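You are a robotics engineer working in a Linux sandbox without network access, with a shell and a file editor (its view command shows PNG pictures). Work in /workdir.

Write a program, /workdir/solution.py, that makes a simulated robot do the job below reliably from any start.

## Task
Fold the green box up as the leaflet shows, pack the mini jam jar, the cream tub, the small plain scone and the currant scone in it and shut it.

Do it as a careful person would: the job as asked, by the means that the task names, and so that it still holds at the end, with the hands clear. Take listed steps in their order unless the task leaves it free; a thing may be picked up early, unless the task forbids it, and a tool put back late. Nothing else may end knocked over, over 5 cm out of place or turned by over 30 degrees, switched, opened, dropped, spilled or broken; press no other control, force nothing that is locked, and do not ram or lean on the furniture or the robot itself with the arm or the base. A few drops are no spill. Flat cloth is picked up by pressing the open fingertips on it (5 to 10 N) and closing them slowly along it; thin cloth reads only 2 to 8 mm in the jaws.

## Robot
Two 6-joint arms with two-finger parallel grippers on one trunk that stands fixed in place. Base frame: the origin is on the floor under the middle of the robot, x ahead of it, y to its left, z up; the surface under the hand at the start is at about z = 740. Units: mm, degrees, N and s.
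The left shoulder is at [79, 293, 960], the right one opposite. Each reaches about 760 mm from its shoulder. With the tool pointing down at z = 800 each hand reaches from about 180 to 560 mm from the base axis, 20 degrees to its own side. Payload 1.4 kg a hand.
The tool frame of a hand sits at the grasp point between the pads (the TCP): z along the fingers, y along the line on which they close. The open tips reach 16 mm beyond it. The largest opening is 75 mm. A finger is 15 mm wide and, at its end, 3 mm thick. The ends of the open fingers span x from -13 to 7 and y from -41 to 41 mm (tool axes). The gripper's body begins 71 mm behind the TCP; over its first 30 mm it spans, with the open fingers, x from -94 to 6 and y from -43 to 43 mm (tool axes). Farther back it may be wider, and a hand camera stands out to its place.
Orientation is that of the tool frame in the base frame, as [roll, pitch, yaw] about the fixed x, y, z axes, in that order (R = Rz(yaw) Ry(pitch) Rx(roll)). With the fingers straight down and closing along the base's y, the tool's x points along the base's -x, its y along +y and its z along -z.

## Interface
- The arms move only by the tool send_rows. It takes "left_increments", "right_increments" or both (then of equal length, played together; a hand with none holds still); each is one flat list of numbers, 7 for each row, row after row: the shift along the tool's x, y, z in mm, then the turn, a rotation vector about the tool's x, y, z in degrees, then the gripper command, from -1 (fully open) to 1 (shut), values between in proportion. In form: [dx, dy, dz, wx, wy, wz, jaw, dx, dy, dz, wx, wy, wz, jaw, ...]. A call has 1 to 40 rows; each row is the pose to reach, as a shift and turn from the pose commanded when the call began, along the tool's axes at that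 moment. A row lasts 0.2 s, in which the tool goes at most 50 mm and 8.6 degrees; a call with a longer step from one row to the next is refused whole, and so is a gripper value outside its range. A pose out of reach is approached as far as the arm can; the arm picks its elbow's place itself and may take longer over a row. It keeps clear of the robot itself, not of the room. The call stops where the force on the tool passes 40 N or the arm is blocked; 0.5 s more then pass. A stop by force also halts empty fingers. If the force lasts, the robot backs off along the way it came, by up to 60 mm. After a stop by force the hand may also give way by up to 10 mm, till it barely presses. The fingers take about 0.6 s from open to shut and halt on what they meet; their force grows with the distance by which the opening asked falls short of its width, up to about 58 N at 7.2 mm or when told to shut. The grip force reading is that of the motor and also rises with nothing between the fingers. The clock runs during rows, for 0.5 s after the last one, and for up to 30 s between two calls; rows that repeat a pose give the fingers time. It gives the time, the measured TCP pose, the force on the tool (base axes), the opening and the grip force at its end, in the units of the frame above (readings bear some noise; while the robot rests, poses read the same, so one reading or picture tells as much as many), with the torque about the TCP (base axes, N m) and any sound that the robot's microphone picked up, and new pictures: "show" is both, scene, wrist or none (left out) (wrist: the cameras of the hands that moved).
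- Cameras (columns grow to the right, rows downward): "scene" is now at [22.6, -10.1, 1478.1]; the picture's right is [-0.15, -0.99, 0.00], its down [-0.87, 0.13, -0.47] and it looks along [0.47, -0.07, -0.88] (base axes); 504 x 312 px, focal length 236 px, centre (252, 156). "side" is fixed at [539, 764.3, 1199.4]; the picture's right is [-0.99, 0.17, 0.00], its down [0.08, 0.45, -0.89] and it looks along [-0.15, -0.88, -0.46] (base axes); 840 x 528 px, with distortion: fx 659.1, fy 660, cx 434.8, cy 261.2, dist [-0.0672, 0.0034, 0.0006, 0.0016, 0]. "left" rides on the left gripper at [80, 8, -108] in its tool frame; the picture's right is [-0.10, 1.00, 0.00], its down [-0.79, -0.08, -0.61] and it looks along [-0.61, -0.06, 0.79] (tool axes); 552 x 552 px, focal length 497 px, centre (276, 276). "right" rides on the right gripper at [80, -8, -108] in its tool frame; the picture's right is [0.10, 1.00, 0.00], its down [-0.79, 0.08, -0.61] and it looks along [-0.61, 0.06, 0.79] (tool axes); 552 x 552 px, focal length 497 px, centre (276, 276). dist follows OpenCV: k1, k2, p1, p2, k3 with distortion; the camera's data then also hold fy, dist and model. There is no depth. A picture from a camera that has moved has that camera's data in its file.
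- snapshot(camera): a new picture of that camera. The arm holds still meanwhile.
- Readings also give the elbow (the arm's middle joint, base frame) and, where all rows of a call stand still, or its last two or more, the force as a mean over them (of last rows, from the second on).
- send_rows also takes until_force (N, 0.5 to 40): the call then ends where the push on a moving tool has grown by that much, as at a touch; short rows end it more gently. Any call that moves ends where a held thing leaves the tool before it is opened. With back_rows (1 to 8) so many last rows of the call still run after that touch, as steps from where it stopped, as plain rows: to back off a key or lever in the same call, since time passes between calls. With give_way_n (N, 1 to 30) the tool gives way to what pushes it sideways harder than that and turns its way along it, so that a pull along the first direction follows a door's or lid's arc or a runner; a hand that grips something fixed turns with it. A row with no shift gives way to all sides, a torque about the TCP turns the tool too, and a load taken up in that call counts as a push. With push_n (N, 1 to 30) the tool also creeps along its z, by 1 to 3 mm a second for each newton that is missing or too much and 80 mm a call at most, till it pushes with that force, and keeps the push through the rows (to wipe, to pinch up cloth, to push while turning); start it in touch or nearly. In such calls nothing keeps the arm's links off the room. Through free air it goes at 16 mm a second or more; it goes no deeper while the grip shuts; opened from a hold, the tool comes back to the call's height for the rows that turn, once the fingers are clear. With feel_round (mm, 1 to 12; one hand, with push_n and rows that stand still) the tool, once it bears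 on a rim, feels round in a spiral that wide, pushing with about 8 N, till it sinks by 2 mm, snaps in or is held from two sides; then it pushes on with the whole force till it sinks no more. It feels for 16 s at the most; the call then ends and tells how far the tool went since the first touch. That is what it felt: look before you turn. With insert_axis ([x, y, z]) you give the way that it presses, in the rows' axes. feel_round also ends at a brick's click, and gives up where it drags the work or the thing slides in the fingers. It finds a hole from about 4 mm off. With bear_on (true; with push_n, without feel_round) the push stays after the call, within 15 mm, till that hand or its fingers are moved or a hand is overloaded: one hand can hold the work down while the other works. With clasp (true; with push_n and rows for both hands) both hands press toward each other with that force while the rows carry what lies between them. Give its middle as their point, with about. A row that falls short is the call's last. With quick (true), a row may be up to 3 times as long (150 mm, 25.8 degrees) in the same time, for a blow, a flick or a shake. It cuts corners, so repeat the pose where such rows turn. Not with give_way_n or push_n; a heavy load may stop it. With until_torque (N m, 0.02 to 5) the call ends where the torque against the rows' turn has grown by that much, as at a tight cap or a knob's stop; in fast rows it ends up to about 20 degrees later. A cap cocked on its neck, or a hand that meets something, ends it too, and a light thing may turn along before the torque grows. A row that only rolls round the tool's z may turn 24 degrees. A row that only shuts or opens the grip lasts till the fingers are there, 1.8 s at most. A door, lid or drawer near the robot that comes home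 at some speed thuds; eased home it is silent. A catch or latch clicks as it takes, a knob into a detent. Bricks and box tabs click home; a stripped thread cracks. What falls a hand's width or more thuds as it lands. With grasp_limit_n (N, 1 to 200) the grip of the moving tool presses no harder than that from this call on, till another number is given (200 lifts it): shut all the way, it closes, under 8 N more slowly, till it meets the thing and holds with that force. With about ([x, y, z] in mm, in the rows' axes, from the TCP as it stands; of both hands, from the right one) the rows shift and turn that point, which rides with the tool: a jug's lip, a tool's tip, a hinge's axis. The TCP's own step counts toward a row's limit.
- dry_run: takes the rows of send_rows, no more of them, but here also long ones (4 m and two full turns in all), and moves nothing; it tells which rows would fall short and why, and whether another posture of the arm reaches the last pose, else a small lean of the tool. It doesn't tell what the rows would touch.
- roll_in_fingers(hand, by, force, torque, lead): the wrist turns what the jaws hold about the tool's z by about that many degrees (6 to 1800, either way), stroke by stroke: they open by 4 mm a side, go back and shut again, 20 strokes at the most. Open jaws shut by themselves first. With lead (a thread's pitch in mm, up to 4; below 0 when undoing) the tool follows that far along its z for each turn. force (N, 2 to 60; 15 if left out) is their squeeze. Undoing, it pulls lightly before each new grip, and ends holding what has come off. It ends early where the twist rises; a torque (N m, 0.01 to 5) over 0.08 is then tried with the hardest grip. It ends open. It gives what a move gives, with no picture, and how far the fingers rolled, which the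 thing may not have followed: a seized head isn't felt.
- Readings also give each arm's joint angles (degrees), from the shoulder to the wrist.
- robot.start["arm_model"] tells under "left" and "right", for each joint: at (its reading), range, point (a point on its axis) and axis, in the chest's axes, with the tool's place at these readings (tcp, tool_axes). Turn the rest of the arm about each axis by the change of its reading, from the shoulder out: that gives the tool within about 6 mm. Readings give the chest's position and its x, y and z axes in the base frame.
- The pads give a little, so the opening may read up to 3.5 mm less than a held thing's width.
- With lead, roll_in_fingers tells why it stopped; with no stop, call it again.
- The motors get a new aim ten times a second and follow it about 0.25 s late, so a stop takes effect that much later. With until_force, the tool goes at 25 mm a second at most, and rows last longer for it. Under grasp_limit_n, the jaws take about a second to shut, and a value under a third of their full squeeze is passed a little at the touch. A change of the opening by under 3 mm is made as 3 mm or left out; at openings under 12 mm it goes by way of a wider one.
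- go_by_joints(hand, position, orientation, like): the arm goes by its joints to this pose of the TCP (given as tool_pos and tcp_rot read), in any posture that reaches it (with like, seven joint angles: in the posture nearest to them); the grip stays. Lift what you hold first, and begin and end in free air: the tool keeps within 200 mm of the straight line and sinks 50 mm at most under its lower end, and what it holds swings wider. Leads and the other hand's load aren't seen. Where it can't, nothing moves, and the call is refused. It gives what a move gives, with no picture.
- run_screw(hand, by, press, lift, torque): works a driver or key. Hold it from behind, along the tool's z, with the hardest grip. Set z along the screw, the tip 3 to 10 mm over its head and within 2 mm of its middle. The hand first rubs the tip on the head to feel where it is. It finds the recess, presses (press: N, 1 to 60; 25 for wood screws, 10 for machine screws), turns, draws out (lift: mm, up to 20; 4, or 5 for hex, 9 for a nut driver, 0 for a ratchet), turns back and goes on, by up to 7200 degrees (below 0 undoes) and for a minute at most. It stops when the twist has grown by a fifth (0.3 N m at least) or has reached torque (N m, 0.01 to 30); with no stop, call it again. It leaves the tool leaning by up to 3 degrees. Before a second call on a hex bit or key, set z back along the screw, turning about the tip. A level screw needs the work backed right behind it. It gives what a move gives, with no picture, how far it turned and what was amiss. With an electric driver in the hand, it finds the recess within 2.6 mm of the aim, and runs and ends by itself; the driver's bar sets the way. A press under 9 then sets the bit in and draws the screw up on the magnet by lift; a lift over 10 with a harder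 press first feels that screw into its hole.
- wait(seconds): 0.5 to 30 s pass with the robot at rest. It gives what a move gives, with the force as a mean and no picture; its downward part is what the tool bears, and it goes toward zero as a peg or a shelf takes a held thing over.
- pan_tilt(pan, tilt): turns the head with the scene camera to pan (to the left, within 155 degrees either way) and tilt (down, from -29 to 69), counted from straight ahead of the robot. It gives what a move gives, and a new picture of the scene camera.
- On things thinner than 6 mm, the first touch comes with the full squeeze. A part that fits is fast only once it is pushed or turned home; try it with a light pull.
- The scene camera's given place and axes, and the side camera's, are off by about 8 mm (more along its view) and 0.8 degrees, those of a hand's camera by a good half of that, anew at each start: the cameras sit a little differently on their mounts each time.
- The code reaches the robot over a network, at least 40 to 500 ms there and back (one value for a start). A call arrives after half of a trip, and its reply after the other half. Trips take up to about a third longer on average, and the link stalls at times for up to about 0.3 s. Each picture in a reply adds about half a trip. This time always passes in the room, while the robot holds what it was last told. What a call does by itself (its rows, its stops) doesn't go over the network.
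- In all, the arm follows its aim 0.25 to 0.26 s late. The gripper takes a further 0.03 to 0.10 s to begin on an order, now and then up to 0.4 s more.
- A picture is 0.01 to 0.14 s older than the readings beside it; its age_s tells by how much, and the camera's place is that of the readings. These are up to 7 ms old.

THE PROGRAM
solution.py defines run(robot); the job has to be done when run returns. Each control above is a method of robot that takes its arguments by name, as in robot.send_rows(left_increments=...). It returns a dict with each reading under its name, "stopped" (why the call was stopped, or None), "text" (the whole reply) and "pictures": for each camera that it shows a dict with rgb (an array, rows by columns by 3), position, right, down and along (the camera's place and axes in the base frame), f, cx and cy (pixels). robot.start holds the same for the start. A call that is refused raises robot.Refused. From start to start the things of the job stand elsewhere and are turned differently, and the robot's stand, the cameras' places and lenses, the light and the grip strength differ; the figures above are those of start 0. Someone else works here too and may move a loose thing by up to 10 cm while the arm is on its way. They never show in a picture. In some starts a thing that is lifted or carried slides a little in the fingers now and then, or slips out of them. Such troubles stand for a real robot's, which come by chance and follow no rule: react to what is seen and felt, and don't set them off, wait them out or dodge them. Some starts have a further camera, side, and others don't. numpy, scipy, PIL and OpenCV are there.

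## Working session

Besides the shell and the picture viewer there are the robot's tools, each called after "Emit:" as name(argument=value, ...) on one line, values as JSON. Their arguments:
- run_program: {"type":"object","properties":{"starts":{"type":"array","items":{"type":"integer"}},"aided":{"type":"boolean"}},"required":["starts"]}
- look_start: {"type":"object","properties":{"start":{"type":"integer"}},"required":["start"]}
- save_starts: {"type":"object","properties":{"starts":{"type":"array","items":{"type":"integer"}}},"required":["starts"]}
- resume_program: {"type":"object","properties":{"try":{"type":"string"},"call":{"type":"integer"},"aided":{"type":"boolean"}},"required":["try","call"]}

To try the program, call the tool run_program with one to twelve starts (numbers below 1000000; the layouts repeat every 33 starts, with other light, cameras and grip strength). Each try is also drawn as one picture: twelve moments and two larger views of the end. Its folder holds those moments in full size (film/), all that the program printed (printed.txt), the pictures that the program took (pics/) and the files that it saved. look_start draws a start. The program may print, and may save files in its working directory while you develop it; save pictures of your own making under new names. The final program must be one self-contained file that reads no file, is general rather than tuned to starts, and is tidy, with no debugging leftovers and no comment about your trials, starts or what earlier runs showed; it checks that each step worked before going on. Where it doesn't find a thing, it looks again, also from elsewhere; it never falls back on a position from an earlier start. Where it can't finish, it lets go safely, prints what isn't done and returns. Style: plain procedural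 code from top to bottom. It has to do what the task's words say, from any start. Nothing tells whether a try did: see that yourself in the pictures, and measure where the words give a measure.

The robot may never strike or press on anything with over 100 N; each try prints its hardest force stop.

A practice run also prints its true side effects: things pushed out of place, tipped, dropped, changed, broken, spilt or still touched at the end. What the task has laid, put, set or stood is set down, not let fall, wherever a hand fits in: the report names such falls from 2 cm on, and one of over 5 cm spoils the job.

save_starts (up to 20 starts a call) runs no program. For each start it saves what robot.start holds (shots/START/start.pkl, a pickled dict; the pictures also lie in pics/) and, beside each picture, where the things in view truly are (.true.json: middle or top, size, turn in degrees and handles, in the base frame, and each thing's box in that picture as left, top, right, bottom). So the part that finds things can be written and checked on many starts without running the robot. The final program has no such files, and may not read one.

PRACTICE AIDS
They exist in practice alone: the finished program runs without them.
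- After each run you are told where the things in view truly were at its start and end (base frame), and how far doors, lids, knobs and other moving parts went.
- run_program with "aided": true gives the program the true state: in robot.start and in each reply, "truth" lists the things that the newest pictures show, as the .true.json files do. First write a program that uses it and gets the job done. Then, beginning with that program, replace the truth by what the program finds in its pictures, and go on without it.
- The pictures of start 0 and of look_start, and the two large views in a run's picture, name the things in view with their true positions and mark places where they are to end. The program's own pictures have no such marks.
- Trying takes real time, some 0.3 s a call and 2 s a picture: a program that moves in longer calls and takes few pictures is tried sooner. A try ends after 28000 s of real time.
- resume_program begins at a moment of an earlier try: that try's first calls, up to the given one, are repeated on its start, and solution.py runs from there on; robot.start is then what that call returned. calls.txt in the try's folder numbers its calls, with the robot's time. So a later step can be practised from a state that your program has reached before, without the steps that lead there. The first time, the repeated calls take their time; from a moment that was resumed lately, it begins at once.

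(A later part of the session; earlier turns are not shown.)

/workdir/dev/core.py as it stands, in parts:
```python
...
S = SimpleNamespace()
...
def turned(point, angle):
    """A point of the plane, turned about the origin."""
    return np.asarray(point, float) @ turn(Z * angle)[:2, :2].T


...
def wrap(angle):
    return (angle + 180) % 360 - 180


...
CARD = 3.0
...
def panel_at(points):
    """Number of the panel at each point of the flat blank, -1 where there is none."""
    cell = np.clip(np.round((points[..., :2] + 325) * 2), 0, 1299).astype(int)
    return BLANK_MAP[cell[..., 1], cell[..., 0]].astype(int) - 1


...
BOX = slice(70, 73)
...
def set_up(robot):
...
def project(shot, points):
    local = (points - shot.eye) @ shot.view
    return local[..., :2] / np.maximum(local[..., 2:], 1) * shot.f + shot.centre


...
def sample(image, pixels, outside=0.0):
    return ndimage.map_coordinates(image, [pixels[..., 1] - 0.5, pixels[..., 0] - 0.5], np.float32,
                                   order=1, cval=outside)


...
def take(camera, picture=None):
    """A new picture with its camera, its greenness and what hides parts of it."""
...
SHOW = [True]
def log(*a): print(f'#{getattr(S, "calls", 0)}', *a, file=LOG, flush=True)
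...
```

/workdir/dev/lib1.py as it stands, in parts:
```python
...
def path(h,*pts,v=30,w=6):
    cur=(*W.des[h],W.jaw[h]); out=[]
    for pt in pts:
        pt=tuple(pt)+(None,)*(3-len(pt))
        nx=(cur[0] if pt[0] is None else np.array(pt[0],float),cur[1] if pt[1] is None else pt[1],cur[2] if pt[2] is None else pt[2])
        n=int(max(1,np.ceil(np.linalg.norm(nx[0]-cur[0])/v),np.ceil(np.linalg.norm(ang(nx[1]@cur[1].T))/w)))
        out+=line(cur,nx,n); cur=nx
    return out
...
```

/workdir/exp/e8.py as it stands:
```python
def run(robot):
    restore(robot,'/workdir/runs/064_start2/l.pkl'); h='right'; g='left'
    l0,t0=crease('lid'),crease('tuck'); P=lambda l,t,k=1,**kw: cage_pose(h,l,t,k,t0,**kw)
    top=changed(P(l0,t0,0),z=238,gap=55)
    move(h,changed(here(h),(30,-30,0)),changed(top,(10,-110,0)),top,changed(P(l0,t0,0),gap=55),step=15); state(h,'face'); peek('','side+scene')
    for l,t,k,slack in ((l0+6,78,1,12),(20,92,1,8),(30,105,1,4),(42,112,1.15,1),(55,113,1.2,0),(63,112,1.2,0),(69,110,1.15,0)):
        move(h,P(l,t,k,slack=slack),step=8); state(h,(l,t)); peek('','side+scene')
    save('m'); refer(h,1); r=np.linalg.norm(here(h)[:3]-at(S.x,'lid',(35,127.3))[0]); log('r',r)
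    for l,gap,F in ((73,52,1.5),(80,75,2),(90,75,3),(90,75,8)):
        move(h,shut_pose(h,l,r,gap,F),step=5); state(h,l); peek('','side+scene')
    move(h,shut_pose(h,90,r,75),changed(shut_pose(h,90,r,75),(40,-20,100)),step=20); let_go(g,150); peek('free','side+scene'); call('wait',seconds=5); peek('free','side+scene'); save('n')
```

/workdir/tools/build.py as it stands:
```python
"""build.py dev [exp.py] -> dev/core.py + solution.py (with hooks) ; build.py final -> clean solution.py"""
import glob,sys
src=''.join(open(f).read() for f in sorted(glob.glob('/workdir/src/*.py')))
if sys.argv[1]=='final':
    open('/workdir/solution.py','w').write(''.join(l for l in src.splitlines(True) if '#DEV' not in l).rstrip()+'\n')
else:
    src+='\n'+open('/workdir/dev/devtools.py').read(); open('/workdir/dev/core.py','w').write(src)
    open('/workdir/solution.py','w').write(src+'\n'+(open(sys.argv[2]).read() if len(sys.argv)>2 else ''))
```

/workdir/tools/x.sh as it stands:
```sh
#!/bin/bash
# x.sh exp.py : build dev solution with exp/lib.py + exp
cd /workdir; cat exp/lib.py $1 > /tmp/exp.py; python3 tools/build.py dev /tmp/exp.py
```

View /workdir/view/a.png

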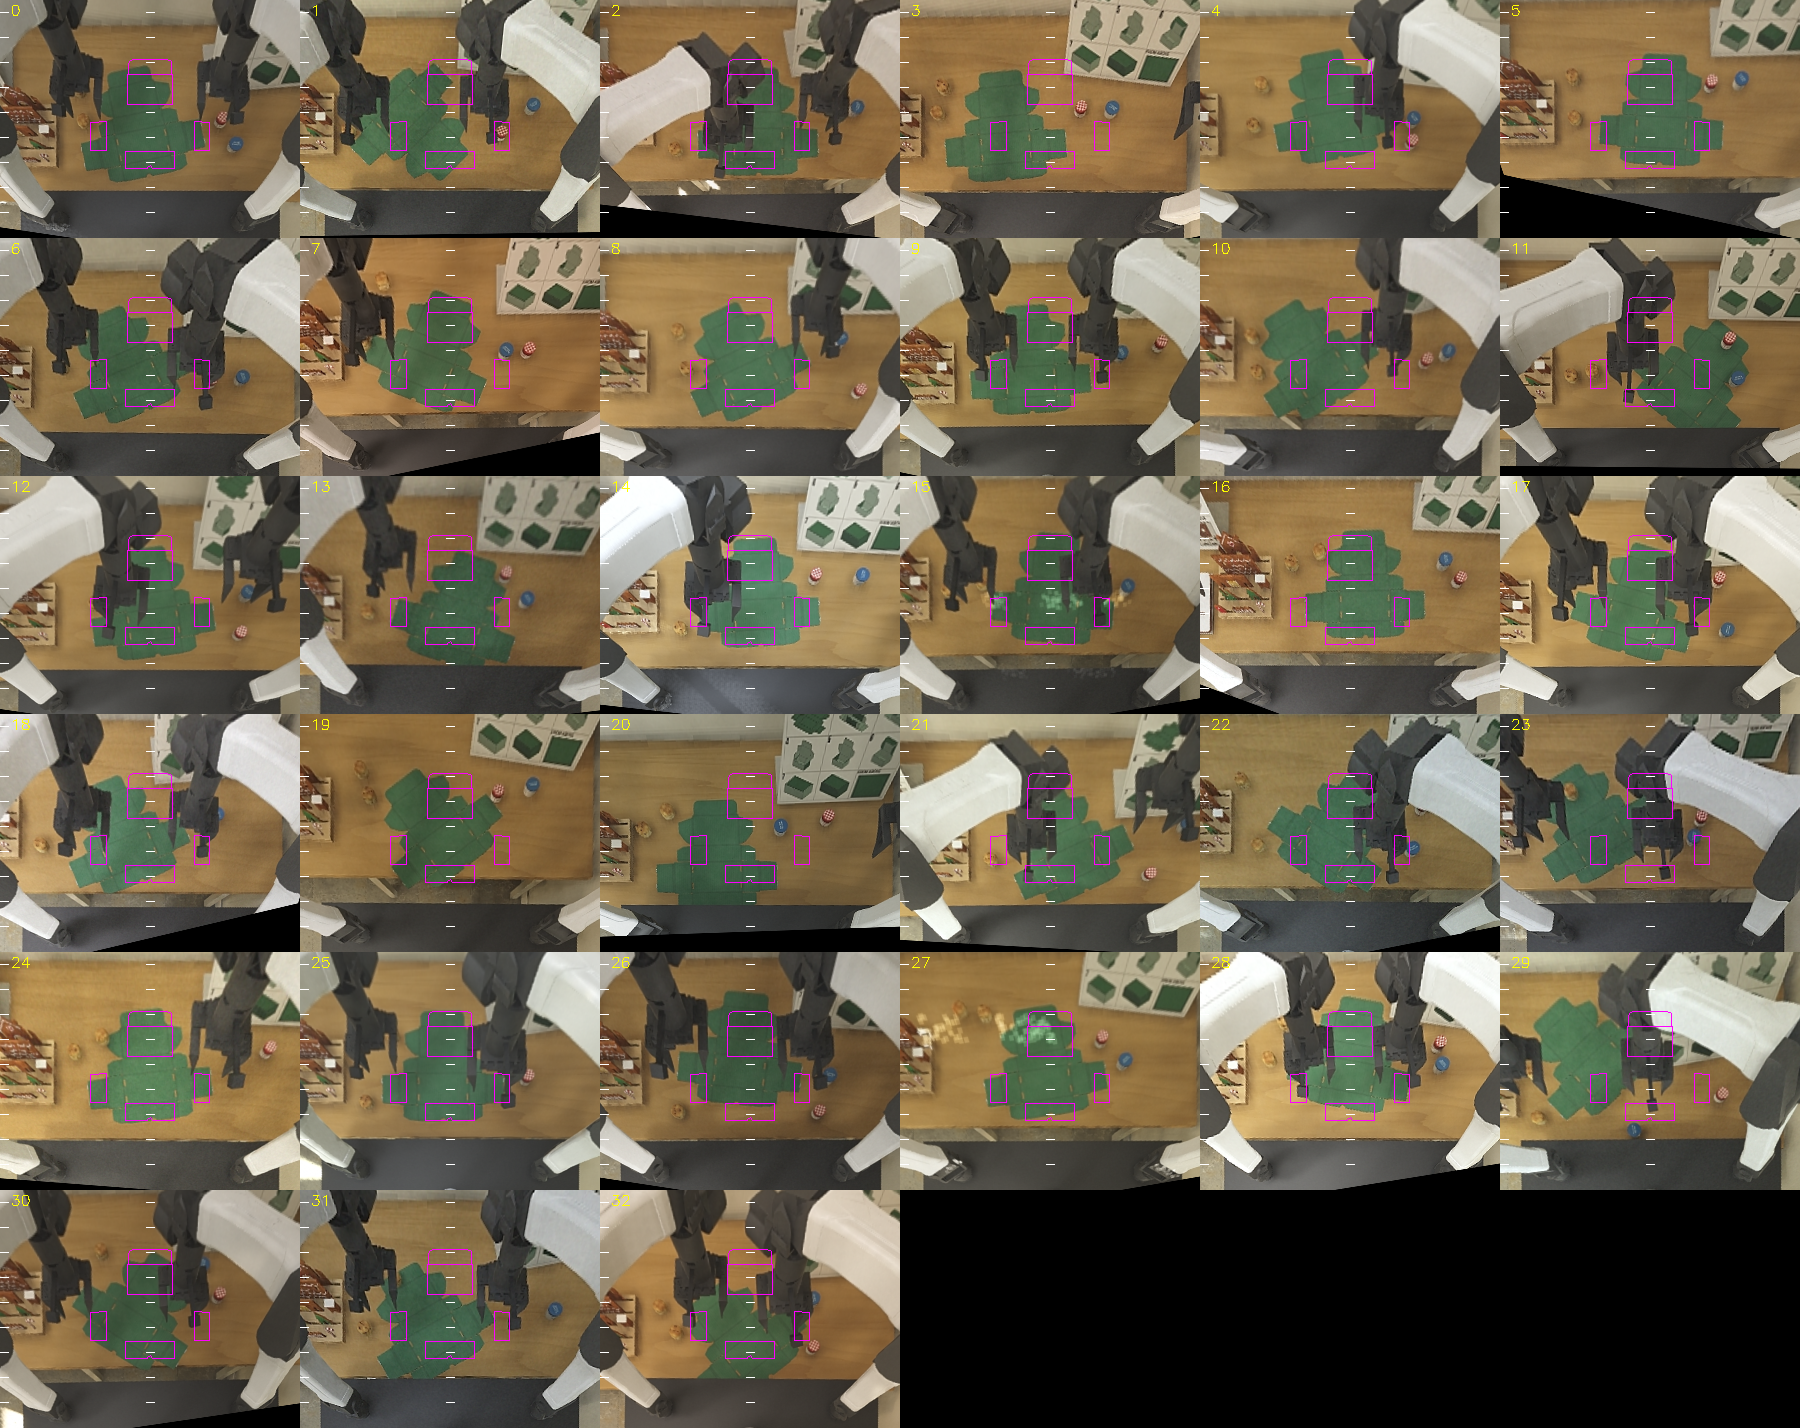

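```bash
cd /workdir; cat exp/e1.py; ls runs/015_start7 runs/015_start7/pics | head -60
```

```text
def viewpoint(hand, target, height, yaw, lean=(0, 0), gap=75):
    for extra in range(0, 50, 5):
        inward = S.arm[hand].links[0][:2] - target
        p = pose(*target, 0, yaw, lean + extra * inward / np.linalg.norm(inward), gap)
        sight = tool_pose(p)[1] @ (-78, 0, 124)
        p = changed(p, sight * height / sight[2])
        if reaches(hand, p, margin=7):
            return p
def run(robot):
    set_up(robot)
    b=[t for t in robot.start['truth'] if t['name']=='green box'][0]
    expect(BOX,[-b['centre'][1],b['centre'][0],b['yaw']+90],[12,12,2])
    for h in HANDS: jump(h,pose(SIDE[h]*380,260,200,SIDE[h]*-20,gap=75))
    for h in HANDS:
        s=SIDE[h]
        for tg,hh,yaw,lean in (((0,90),150,0,(0,0)),((s*60,20),110,s*70,(0,0)),((s*110,60),90,0,(s*20,-10)),((0,0),80,s*100,(0,-15)),((s*80,150),100,-s*30,(s*10,-25))):
            move(h,viewpoint(h,on_box(pose(*tg,0))[:2],hh,yaw,lean),step=40,spin=7)
            shot=take(h)
            if not S.arm[h].mounted and fit_fingertips(shot): shot=take(h)
            fit_box(shot)
        move(h,pose(s*330,280,200,0,gap=75),step=40,spin=7)
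    save('a')
    for h in HANDS:
        s=SIDE[h]
        for p in (pose(s*60,0,20,0,(0,-10)),pose(s*260,0,20,0,(s*15,0)),pose(0,-100,20,s*90,(0,-15))):
            move(h,on_box(changed(p,z=60)),on_box(p)); state(h,'hover')
            move(h,on_box(changed(p,z=-12)),step=8); state(h,'touch')
            move(h,on_box(changed(p,z=60)))
        move(h,pose(s*330,280,200,0,gap=75),step=40,spin=7)
runs/015_start7:
calls.txt
d.pkl
film
film.png
log.txt
pics
printed.txt
solution.py

runs/015_start7/pics:
000_left.json
000_left.png
000_right.json
000_right.png
000_scene.json
000_scene.png
000_side.json
000_side.png
003_scene.json
003_scene.png
005_left.json
005_left.png
007_left.json
007_left.png
010_left.json
010_left.png
012_left.json
012_left.png
015_left.json
015_left.png
017_left.json
017_left.png
020_left.json
020_left.png
023_left.json
023_left.png
025_left.json
025_left.png
028_left.json
028_left.png
030_left.json
030_left.png
033_left.json
033_left.png
035_left.json
035_left.png
038_left.json
038_left.png
040_left.json
040_left.png
043_left.json
043_left.png
045_left.json
045_left.png
048_left.json
048_left.png
050_left.json
050_left.png
053_left.json
```

Emit:
save_starts(starts=[66,67,68,69,70,71,72,73,74,75,76,77,78,79,80,81,82,83,84,85])

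```text
shots/66: start.pkl, pics/000_scene.true.json, pics/000_right.true.json, pics/000_left.true.json, pics/000_side.true.json
shots/67: start.pkl, pics/000_scene.true.json, pics/000_right.true.json, pics/000_left.true.json, pics/000_side.true.json
shots/68: start.pkl, pics/000_scene.true.json, pics/000_right.true.json, pics/000_left.true.json, pics/000_side.true.json
shots/69: start.pkl, pics/000_scene.true.json, pics/000_right.true.json, pics/000_left.true.json, pics/000_side.true.json
shots/70: start.pkl, pics/000_scene.true.json, pics/000_right.true.json, pics/000_left.true.json, pics/000_side.true.json
shots/71: start.pkl, pics/000_scene.true.json, pics/000_right.true.json, pics/000_left.true.json, pics/000_side.true.json
shots/72: start.pkl, pics/000_scene.true.json, pics/000_right.true.json, pics/000_left.true.json, pics/000_side.true.json
shots/73: start.pkl, pics/000_scene.true.json, pics/000_right.true.json, pics/000_left.true.json, pics/000_side.true.json
shots/74: start.pkl, pics/000_scene.true.json, pics/000_right.true.json, pics/000_left.true.json, pics/000_side.true.json
shots/75: start.pkl, pics/000_scene.true.json, pics/000_right.true.json, pics/000_left.true.json, pics/000_side.true.json
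shots/76: start.pkl, pics/000_scene.true.json, pics/000_right.true.json, pics/000_left.true.json, pics/000_side.true.json
shots/77: start.pkl, pics/000_scene.true.json, pics/000_right.true.json, pics/000_left.true.json, pics/000_side.true.json
shots/78: start.pkl, pics/000_scene.true.json, pics/000_right.true.json, pics/000_left.true.json, pics/000_side.true.json
shots/79: start.pkl, pics/000_scene.true.json, pics/000_right.true.json, pics/000_left.true.json, pics/000_side.true.json
shots/80: start.pkl, pics/000_scene.true.json, pics/000_right.true.json, pics/000_left.true.json, pics/000_side.true.json
shots/81: start.pkl, pics/000_scene.true.json, pics/000_right.true.json, pics/000_left.true.json, pics/000_side.true.json
shots/82: start.pkl, pics/000_scene.true.json, pics/000_right.true.json, pics/000_left.true.json, pics/000_side.true.json
shots/83: start.pkl, pics/000_scene.true.json, pics/000_right.true.json, pics/000_left.true.json, pics/000_side.true.json
shots/84: start.pkl, pics/000_scene.true.json, pics/000_right.true.json, pics/000_left.true.json, pics/000_side.true.json
shots/85: start.pkl, pics/000_scene.true.json, pics/000_right.true.json, pics/000_left.true.json, pics/000_side.true.json
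```

```bash
cd /workdir; rm view/a.png; python3 - <<'E'
import json,glob,pickle,cv2
import numpy as np
ims=[]
for k in range(35):
    f=glob.glob(f'/workdir/shots/{k}/pics/*scene.true.json')
    if not f: continue
    d=json.load(open(f[0])); d=d if isinstance(d,list) else d.get('things',d)
    im=cv2.imread(f[0].replace('.true.json','.png')); im=cv2.copyMakeBorder(im,30,30,30,30,0)
    for t in d:
        if 'scone' in t['name'] and 'box' in t:
            b=t['box']
            if min(b[2]-b[0],b[3]-b[1])<10: continue
            cx,cy=int((b[0]+b[2])/2)+30,int((b[1]+b[3])/2)+30
            c=cv2.resize(im[cy-16:cy+16,cx-16:cx+16],None,fx=4,fy=4,interpolation=cv2.INTER_CUBIC); cv2.putText(c,str(k),(2,12),0,.45,(255,255,255)); ims.append(c)
while len(ims)%11: ims.append(ims[0]*0)
cv2.imwrite('view/a.png',np.vstack([np.hstack(ims[i:i+11]) for i in range(0,len(ims),11)]))
E
```

```text
(no output)
```

View /workdir/view/a.png

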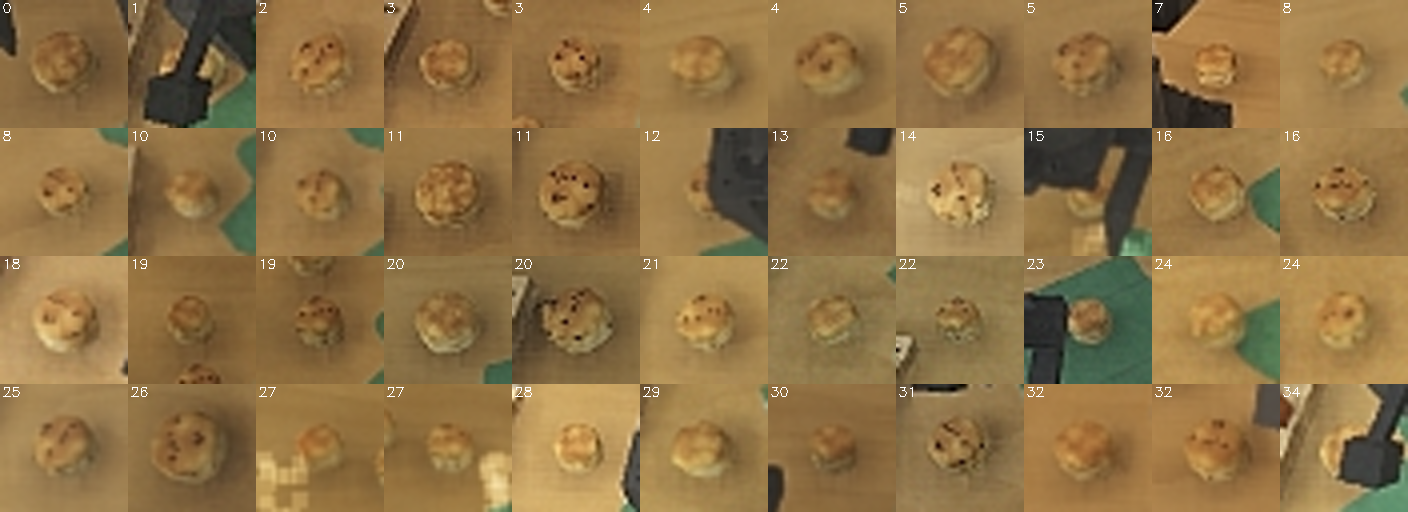

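```bash
cd /workdir; rm view/a.png; python3 - <<'E'
import json,glob,pickle,cv2,os
import numpy as np
ims=[]; H=[]; zs=set()
for k in sorted(map(int,os.listdir('shots'))):
    st=pickle.load(open(f'shots/{k}/start.pkl','rb')); H.append([*st['left_tool_pos'],*st['right_tool_pos'],st['pictures']['scene']['f'],*st['pictures']['scene']['position'],st['pictures']['left']['f'],*st['chest position']])
    for f in glob.glob(f'/workdir/shots/{k}/pics/*.true.json'):
        d=json.load(open(f)); d=d if isinstance(d,list) else d.get('things',d)
        for t in d:
            if t['name']=='green box': zs.add(t['centre'][2])
            if ('left' in f or 'right' in f) and any(w in t['name'] for w in ('scone','jar','tub')) and 'box' in t:
                b=t['box']
                if min(b[2]-b[0],b[3]-b[1])<60 or min(b[:2])<3 or max(b[2:])>548: continue
                im=cv2.copyMakeBorder(cv2.imread(f.replace('.true.json','.png')),90,90,90,90,0)
                cx,cy=int((b[0]+b[2])/2)+90,int((b[1]+b[3])/2)+90
                c=im[cy-80:cy+80,cx-80:cx+80].copy(); cv2.putText(c,str(k),(2,12),0,.45,(255,255,255)); ims.append((t['name'],c))
np.set_printoptions(suppress=True,linewidth=200); H=np.array(H); print(H.min(0),H.max(0),zs,len(ims),sep='\n')
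ims=[c for n,c in sorted(ims,key=lambda a:a[0])]; ims=ims[::max(1,len(ims)//36)][:45]
while len(ims)%9: ims.append(ims[0]*0)
cv2.imwrite('view/a.png',np.vstack([np.hstack(ims[i:i+9]) for i in range(0,len(ims),9)]))
for k in (2,68,35,34,1,67):
    if os.path.exists(f'shots/{k}'):
        st=pickle.load(open(f'shots/{k}/start.pkl','rb')); d=json.load(open(f'shots/{k}/pics/000_scene.true.json')); print(k,st['left_tool_pos'],st['head pan, tilt'],[t['centre'] for t in d if t['name']=='green box'])
E
```

```text
[ 217.2   36.5  950.8  236.9 -574.6  948.7  186.2   13.4  -23.1 1470.4  496.6   -0.2   -0.3  959.7]
[ 368.4  597.9 1022.6  362.1    8.7 1026.   258.1   39.6   32.7 1498.1  496.6    0.3    0.2  960.3]
{741.0, 742.0}
32Traceback (most recent call last):
  File "<stdin>", line 22, in <module>
TypeError: string indices must be integers, not 'str'
```

View /workdir/view/a.png

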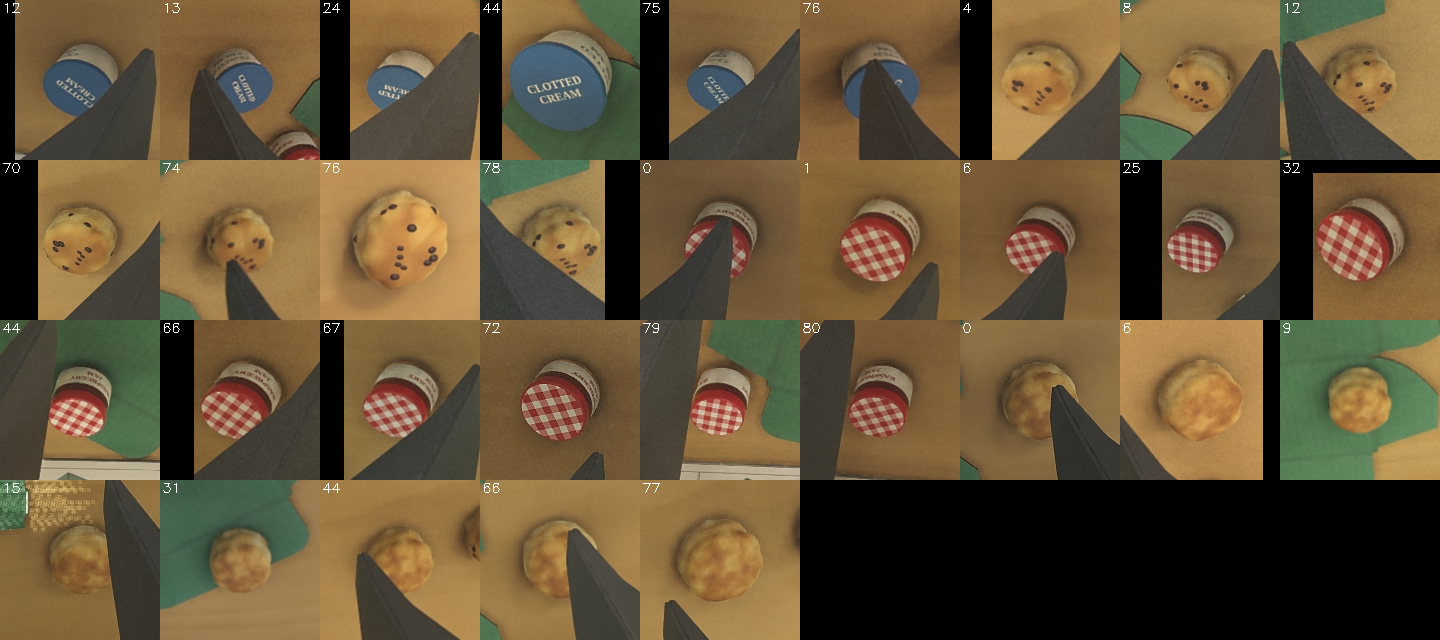

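```bash
cd /workdir; cat > dev/data.py <<'E'
import json,glob,pickle,os,types,sys
sys.path.insert(0,'/workdir/dev')
from core import *
STARTS=sorted(map(int,os.listdir('/workdir/shots')))
def load(k,cam=None):
    st=pickle.load(open(f'/workdir/shots/{k}/start.pkl','rb')); set_up(types.SimpleNamespace(start=st)); T={}
    for f in glob.glob(f'/workdir/shots/{k}/pics/*{cam or ""}.true.json'):
        d=json.load(open(f)); d=d if isinstance(d,list) else d['things']
        for t in d: t['xy']=np.array([-t['centre'][1],t['centre'][0]]) if 'centre' in t else None; T[t['name']]=t
    return st,T
def grid(ims,cols,out='/workdir/view/a.png'):
    ims=list(ims)
    while len(ims)%cols: ims.append(0*ims[0])
    cv2.imwrite(out,np.vstack([np.hstack(ims[i:i+cols]) for i in range(0,len(ims),cols)]))
E
rm view/a.png; cd dev; python3 - <<'E'
from data import *
ims=[]
for k in (3,5,16,19,20,27,7,14,22):
    st,T=load(k); sh=take('scene',st['pictures']['scene'])
    xs,ys=np.meshgrid(np.arange(-700,700,4.),np.arange(900,100,-4.)); px=project(sh,np.stack([xs,ys,0*xs],-1))
    rgb=np.stack([sample(sh.smooth[...,c],px,1) for c in range(3)],-1); seen=sample(sh.hidden,px,1)==0
    a,b=np.log(rgb[...,0]/rgb[...,1]),np.log(rgb[...,1]/rgb[...,2]); m=seen&(abs(xs)<400)&(ys>280)&(ys<700)&(a>0.1)&(b>.25)
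    a0,b0=np.median(a[m]),np.median(b[m]); print(k,round(a0,2),round(b0,2),np.percentile(a[m]-a0,(5,95))*100,np.percentile(b[m]-b0,(5,95))*100,np.median(rgb[m],0))
    L=np.log(rgb[...,1]); g=np.hypot(cv2.Sobel(L,-1,1,0),cv2.Sobel(L,-1,0,1))/8
    f=lambda v:cv2.cvtColor(np.uint8(np.clip(v,0,255))*seen,cv2.COLOR_GRAY2BGR)
    ims+=[np.uint8(np.clip(rgb[...,::-1],0,255)),f(128+(a-a0)*700),f(128+(b-b0)*500),f(g*2500)]
grid(ims[:28],4)
E
```

```text
3 0.28 0.52 [-5.3  2. ] [-7.4  2.6] [162.7 123.5  72.9]
5 0.24 0.47 [-4.8  2.8] [-8.   2.8] [153.3 120.8  75.5]
16 0.23 0.49 [-5.6  3.9] [-13.3   3.7] [159.2 126.2  77.2]
19 0.27 0.56 [-7.6  2.3] [-11.6   3. ] [139.8 106.9  61.5]
20 0.2 0.47 [-2.   1.9] [-4.9  2.5] [129.5 106.1  66.2]
27 0.24 0.55 [-5.6  2.2] [-7.3  2.3] [156.5 123.6  71.3]
7 0.31 0.55 [-8.4  2.8] [-9.2  2.6] [155.6 114.2  66.2]
14 0.17 0.4 [-2.3  2.1] [-4.8  3.5] [180.4 152.3 102.3]
22 0.16 0.45 [-2.3  3.2] [-4.6  4.1] [148.  126.7  80.6]
```

View /workdir/view/a.png

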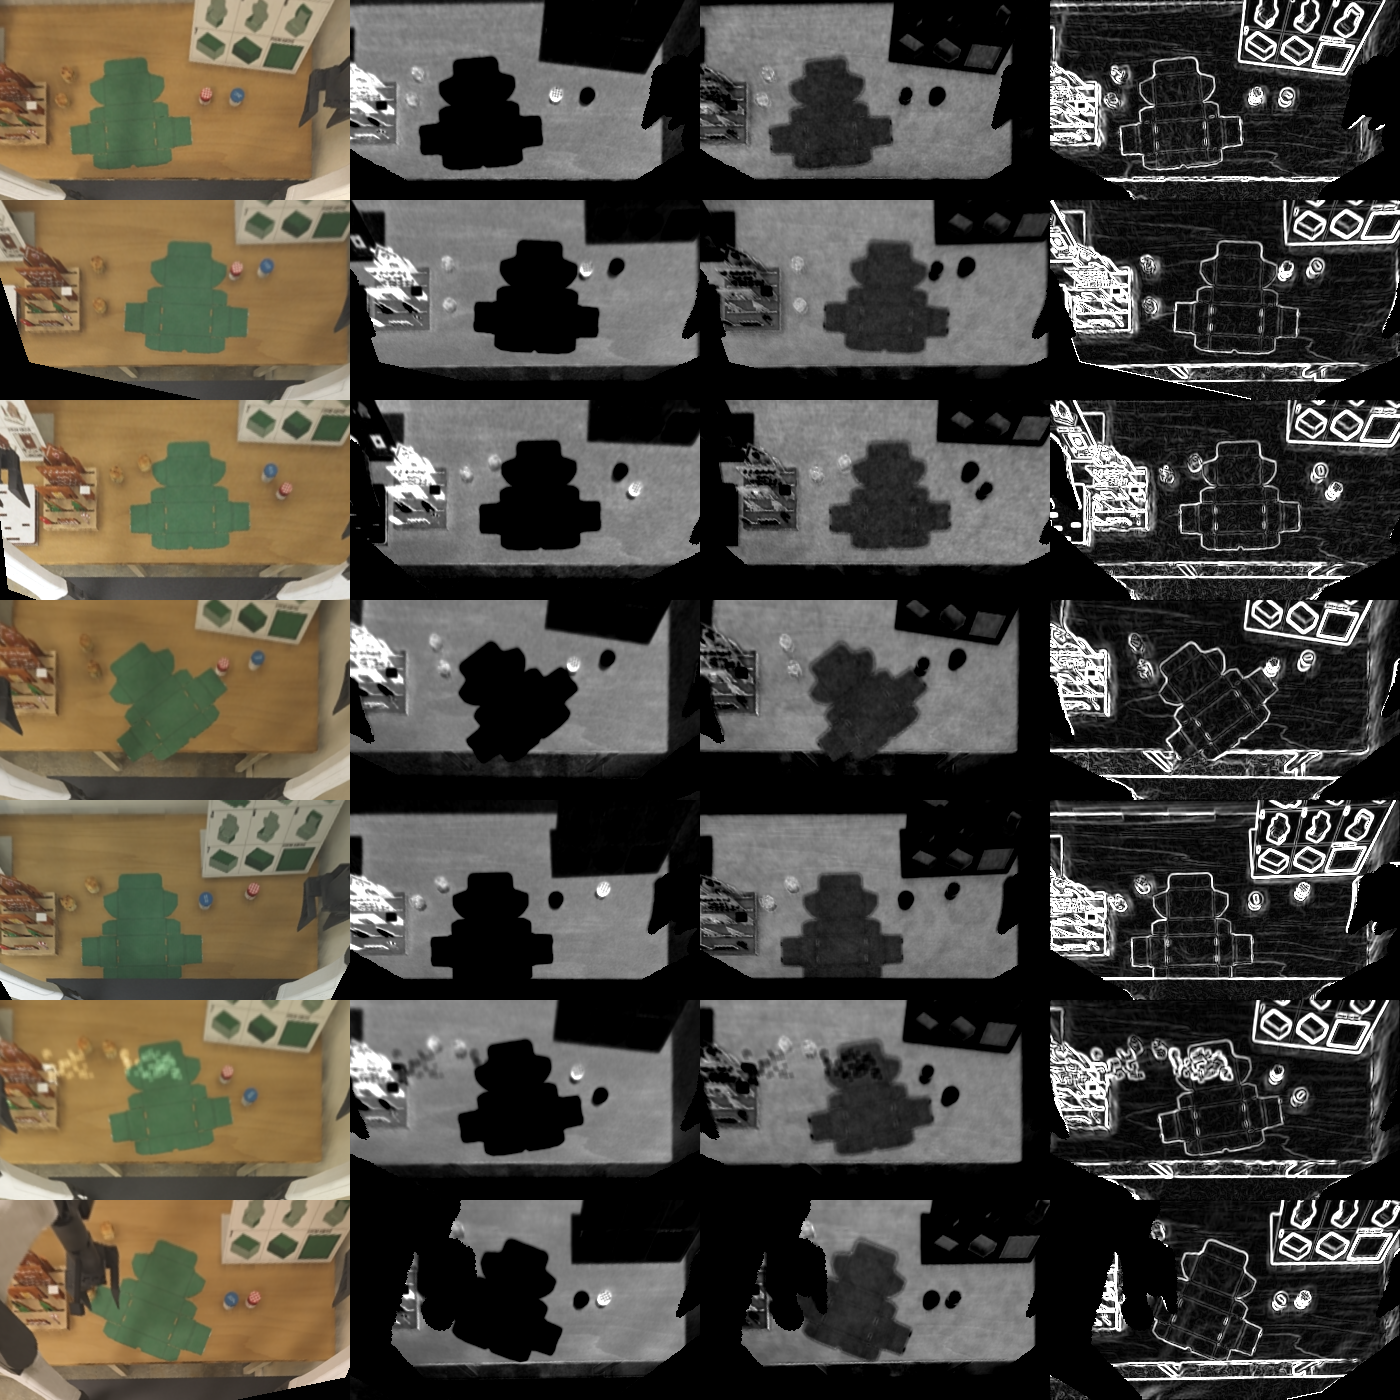

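```bash
cd /workdir; cat > src/e_find.py <<'E'
# ---------------------------------------------------------------- seeing the table

# Radius and height of each kind of thing, the height of its coloured top, and the grip for it.
KINDS = {"jar": (21.5, 42, 38, 20), "tub": (26, 35, 33, 10), "scone": (24.5, 36, 30, 4)}
THINGS = {"jar": "jar", "tub": "tub", "first scone": "scone", "second scone": "scone"}
CELL = 4.0
TABLE = np.stack(np.meshgrid(np.arange(-700, 700, CELL), np.arange(100, 900, CELL)), -1)


def disc(radius, cell):
    steps = np.arange(-int(radius / cell) - 1, int(radius / cell) + 2) * cell
    return np.clip((radius - np.hypot(*np.meshgrid(steps, steps))) / cell + 0.5, 0, 1).astype(np.float32)


def summed(image, kernel):
    return cv2.filter2D(np.float32(image), -1, kernel, borderType=cv2.BORDER_CONSTANT)


def plan_view(shot, places, z):
    """A picture laid out at a height: its red and its yellow beyond the wood's, and what shows."""
    pixels = project(shot, np.dstack([places, np.full(places.shape[:2], z)]))
    blur = 2 / (places[0, 1, 0] - places[0, 0, 0])
    red, green, blue = (cv2.GaussianBlur(sample(shot.smooth[..., k], pixels, 100), (0, 0), blur)
                        for k in range(3))
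    red, yellow, seen = np.log(red / green), np.log(green / blue), sample(shot.hidden, pixels, 1) == 0
    wood = seen & (red > 0.08) & (red < 0.42) & (yellow > 0.28)
    tint = (np.median(red[wood]), np.median(yellow[wood])) if wood.mean() > 0.1 else (0.25, 0.5)
    view = SimpleNamespace(red=red - tint[0], yellow=yellow - tint[1], seen=seen)
    view.wood = seen & (abs(view.red + 0.04) < 0.11) & (abs(view.yellow) < 0.15)
    view.card = seen & (sample(shot.green, pixels) > 0.13) & (view.yellow > -0.5)
    return view


def thing_scores(shot, kind, places):
    """How well the top of a thing of this kind fits at each place, up to 1."""
    radius, _, top, _ = KINDS[kind]
    cell = places[0, 1, 0] - places[0, 0, 0]
    view = plan_view(shot, places, top)
    if kind == "tub":
        match = np.clip((-view.red - view.yellow - 1.1) / 0.2, 0, 1)
    elif kind == "jar":
        match = np.clip((view.red - view.yellow - 0.25) / 0.2, 0, 1) * (view.red > -0.05)
    else:
        plain = view.wood & (view.red > -0.06)
        around = summed(view.red * plain, disc(80, cell)) / (summed(plain, disc(80, cell)) + 1)
        match = np.clip((view.red - around - 0.01) / 0.06, 0, 1) * (view.yellow > -0.13) * (view.red < 0.3)
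        radius -= 3
    match = match * view.seen
    clutter = view.seen & ~view.wood & (summed(view.card, disc(7, cell)) < 0.5)

    def share(image, inner, outer, least):
        parts = [summed(a, disc(outer, cell)) - (summed(a, disc(inner, cell)) if inner else 0)
                 for a in (image, view.seen)]
        return parts[0] / np.maximum(parts[1], least * np.pi * (outer ** 2 - inner ** 2) / cell ** 2)

    return (share(match, 0, radius, 0.7) - share(match, radius + 3, radius + 16, 0.5)
            - 0.8 * share(clutter, radius + 22, radius + 50, 0.5))


def spot_things(shot, kind, places, count, least):
    """The best places for so many things of a kind."""
    scores, found = thing_scores(shot, kind, places), []
    while len(found) < count and scores.max() > least:
        best = places[np.unravel_index(scores.argmax(), scores.shape)]
        away = np.linalg.norm(places - best, axis=2)
        weights = np.maximum(scores - 0.85 * scores.max(), 0) * (away < 15)
        found.append(np.tensordot(weights, places) / weights.sum())
        scores[away < 42] = 0
    return found


def find_blank(shot):
    """The place and turn at which the flat blank covers the picture's green best, and how well."""
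    view = plan_view(shot, TABLE, CARD)
    green = np.where(view.card, 1.0, -1.0 * view.seen)
    steps = np.arange(-81, 82) * CELL
    square, best = np.stack(np.meshgrid(steps, steps), -1), (0, None)
    for yaw in range(-180, 180, 3):
        shape = np.float32(panel_at(turned(square, -yaw)) >= 0)
        scores = summed(green, shape) / shape.sum()
        if scores.max() > best[0]:
            best = (scores.max(), (*TABLE[np.unravel_index(scores.argmax(), scores.shape)], yaw))
    return best


def on_blank(places, box, margin):
    """Which cells of the table's map lie within a margin of the flat blank."""
    inside = panel_at(turned(places - box[:2], -box[2])) >= 0
    return ndimage.distance_transform_edt(~inside) * CELL < margin


def map_room(shot):
    """Map how far each place is from the table's edges and from whatever else stands on it."""
    view = plan_view(shot, TABLE, 0)
    free = view.wood | on_blank(TABLE, S.x[BOX], 16)
    for place in S.things.values():
        shadow = shot.eye[:2] + (place - shot.eye[:2]) * shot.eye[2] / (shot.eye[2] - 20)
        free |= np.linalg.norm(TABLE - shadow, axis=2) < 52
    taken = ndimage.binary_opening(~free, np.ones((2, 2)))
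    taken = ndimage.binary_closing(np.pad(taken, 9, "edge"), disc(28, CELL) > 0.5)[9:-9, 9:-9]
    S.floor_room = ndimage.distance_transform_edt(~taken) * CELL
    front = np.median(np.argmax(~taken[:, 100:250], axis=0))
    taken[:int(front) + 8] = False
    S.air_room = ndimage.distance_transform_edt(~(taken & ~ndimage.binary_dilation(~view.seen))) * CELL


def room(distances, places):
    cells = (np.asarray(places)[..., :2] - TABLE[0, 0]) / CELL
    return ndimage.map_coordinates(distances, [cells[..., 1:], cells[..., :1]], order=1, mode="nearest")[..., 0]


E
tools/x.sh exp/e8.py; cd dev; rm -f ../view/a.png; cat > t_find.py <<'E'
from data import *
import time
SHOW[0]=False; ims=[]; R={k:[] for k in KINDS}; W={k:[] for k in KINDS}
for k in STARTS:
    st,T=load(k); sh=take('scene',st['pictures']['scene']); t0=time.time()
    sc,b=find_blank(sh); tb=T['green box']; e=np.r_[b[:2]-tb['xy'],wrap(b[2]-tb['yaw']-90)]
    if sc<.5 or abs(e[:2]).max()>30 or abs(e[2])>4: print(k,'blank',round(sc,2),e)
    S.x[BOX]=b; S.things={}
    for kind in KINDS:
        s=thing_scores(sh,kind,TABLE); tr=[t['xy'] for n,t in T.items() if kind in n]
        for p in tr:
            d=np.linalg.norm(TABLE-p,axis=2); px=project(sh,np.array([[*(p+o),30] for o in ((0,0),(25,0),(-25,0),(0,25),(0,-25))]))
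            if sample(sh.hidden,px,1).max()==0: R[kind].append((round(s[d<30].max(),2),k))
            s[d<45]=0; S.things[len(S.things)]=p
        i=np.unravel_index(s.argmax(),s.shape); W[kind].append((round(s.max(),2),k,*TABLE[i]))
    map_room(sh)
    if k<33:
        px=project(sh,np.dstack([TABLE,0*TABLE[...,0]])).astype(np.float32); im=cv2.remap(sh.rgb[...,::-1].copy(),px[...,0],px[...,1],1)
        im[S.floor_room==0]//=2; im[S.air_room==0,2]=200; im=im[::-1].copy(); cv2.putText(im,str(k),(5,15),0,.5,(0,255,255)); ims.append(cv2.resize(im,None,fx=.8,fy=.8))
for kind in KINDS: print(kind,len(R[kind]),'\n true',[(float(a),b) for a,b in sorted(R[kind])[:6]],'\n false',[tuple(map(float,w)) for w in sorted(W[kind])[-5:]])
print(time.time()-t0); grid(ims,6)
E
python3 t_find.py
```

```text
2 blank 0.5 [-16.  -8.   0.]
32 blank 0.44 [-2. 75. 19.]
78 blank 0.47 [-5.  1.  1.]
jar 30 
 true [(0.66, 83), (0.68, 10), (0.71, 13), (0.73, 4), (0.74, 76), (0.75, 74)] 
 false [(0.2, 22.0, -652.0, 416.0), (0.22, 20.0, -660.0, 296.0), (0.23, 67.0, 172.0, 372.0), (0.27, 3.0, -692.0, 332.0), (0.35, 5.0, -572.0, 384.0)]
tub 29 
 true [(-0.03, 29), (0.01, 72), (0.02, 4), (0.04, 78), (0.04, 79), (0.06, 17)] 
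 false [(0.0, 82.0, -536.0, 112.0), (0.0, 83.0, 248.0, 336.0), (0.0, 84.0, -552.0, 216.0), (0.0, 85.0, -540.0, 216.0), (0.02, 69.0, 256.0, 472.0)]
scone 52 
 true [(0.42, 81), (0.52, 7), (0.53, 67), (0.56, 18), (0.56, 77), (0.57, 83)] 
 false [(0.4, 23.0, -584.0, 584.0), (0.41, 20.0, -488.0, 400.0), (0.44, 26.0, -444.0, 460.0), (0.5, 80.0, -396.0, 448.0), (0.64, 72.0, -480.0, 420.0)]
0.969592809677124
```

View /workdir/view/a.png

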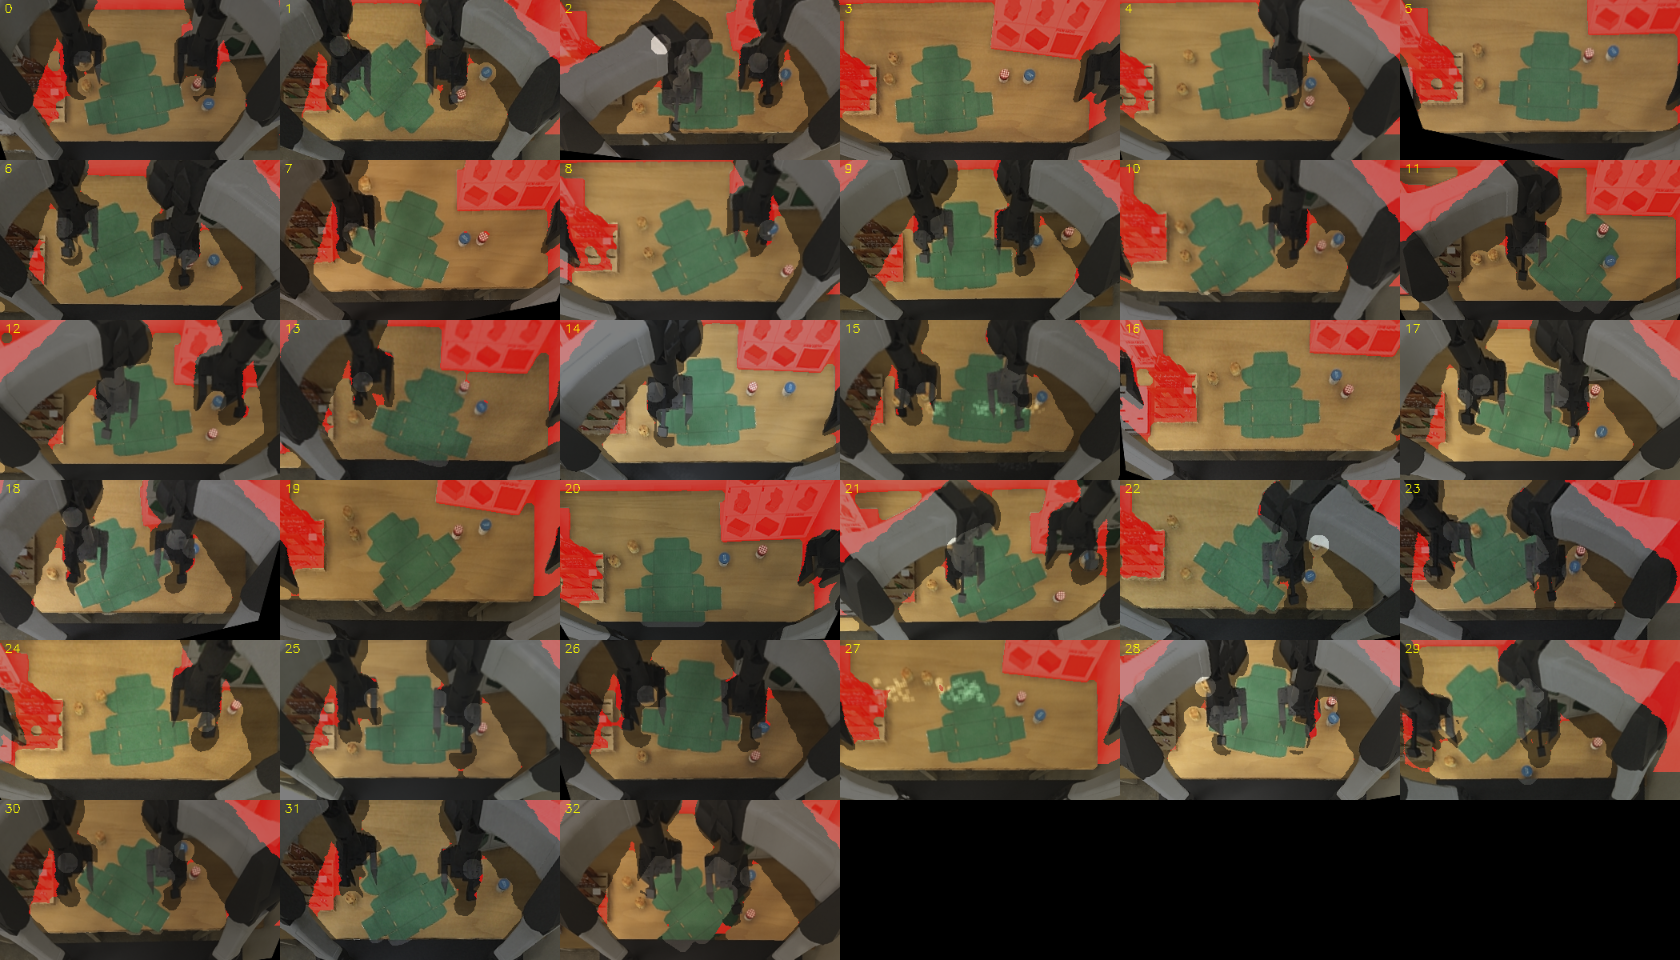

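```bash
cd /workdir/dev; python3 - <<'E'
from data import *
for k in (3,5,7,13,14,16,19,20,27,29,4,72,78,79):
    st,T=load(k); sh=take('scene',st['pictures']['scene']); v=plan_view(sh,TABLE,33); out=[k]
    for n in ('cream tub','mini jam jar'):
        if n not in T: continue
        d=np.linalg.norm(TABLE-T[n]['xy'],axis=2)<32
        out+=[n[-3:],np.percentile((-v.red-v.yellow)[d] if 'tub' in n else (v.red-v.yellow)[d],(50,70,90))*10]
    print(*out,'card',np.percentile((-v.red-v.yellow)[v.card],(50,99))*10,np.percentile(v.yellow[v.card],(1,50,99))*10)
E
```

```text
3 tub [ 9.6 11.7 12.5] jar [3.5 4.8 5.9] card [7.5 7.8] [-2.1 -1.8 -1.2]
5 tub [ 9.6 11.2 12. ] jar [3.7 4.3 5.7] card [7.5 7.7] [-2.1 -1.7 -1.3]
7 tub [ 9.8 11.5 12.6] jar [3.8 5.2 6.5] card [7.5 7.9] [-2.1 -1.8 -1.2]
13 tub [ 8.8 11.  11.8] jar [2.7 3.9 4.7] card [7.6 8. ] [-2.5 -1.8 -1.2]
14 tub [ 8.7 10.8 11.9] jar [3.1 4.1 5. ] card [7.2 7.6] [-2.3 -1.6 -0.8]
16 tub [ 8.6 10.8 11.7] jar [3.8 4.7 5.8] card [7.6 7.9] [-2.5 -1.8 -1.1]
19 tub [ 8.8 11.  12. ] jar [3.6 4.7 5.7] card [7.5 7.8] [-2.2 -1.7 -1.2]
20 tub [10.2 11.5 12.7] jar [4.4 5.2 6.2] card [7.5 7.8] [-2.6 -1.7 -1.1]
27 tub [ 9.3 11.2 12.2] jar [3.2 4.4 5.1] card [7.5 7.9] [-2.6 -1.8 -1.2]
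29 tub [ 9.6 11.2 12.3] jar [2.8 4.2 4.8] card [7.4 7.7] [-2.4 -1.6 -1.1]
4 tub [ 8.8 10.3 11.2] jar [3.5 4.3 4.9] card [7.5 7.8] [-2.4 -1.7 -1.2]
72 tub [ 8.8 10.1 11. ] jar [1.9 2.5 4. ] card [7.3 7.6] [-2.  -1.6 -1.1]
78 tub [ 8.7 10.6 11.4] jar [3.6 4.7 5.4] card [7.3 7.6] [-2.5 -1.6 -1.1]
79 tub [ 6.7 10.3 11.2] jar [2.5 2.5 2.6] card [7.4 7.8] [-2.  -1.7 -1.3]
```

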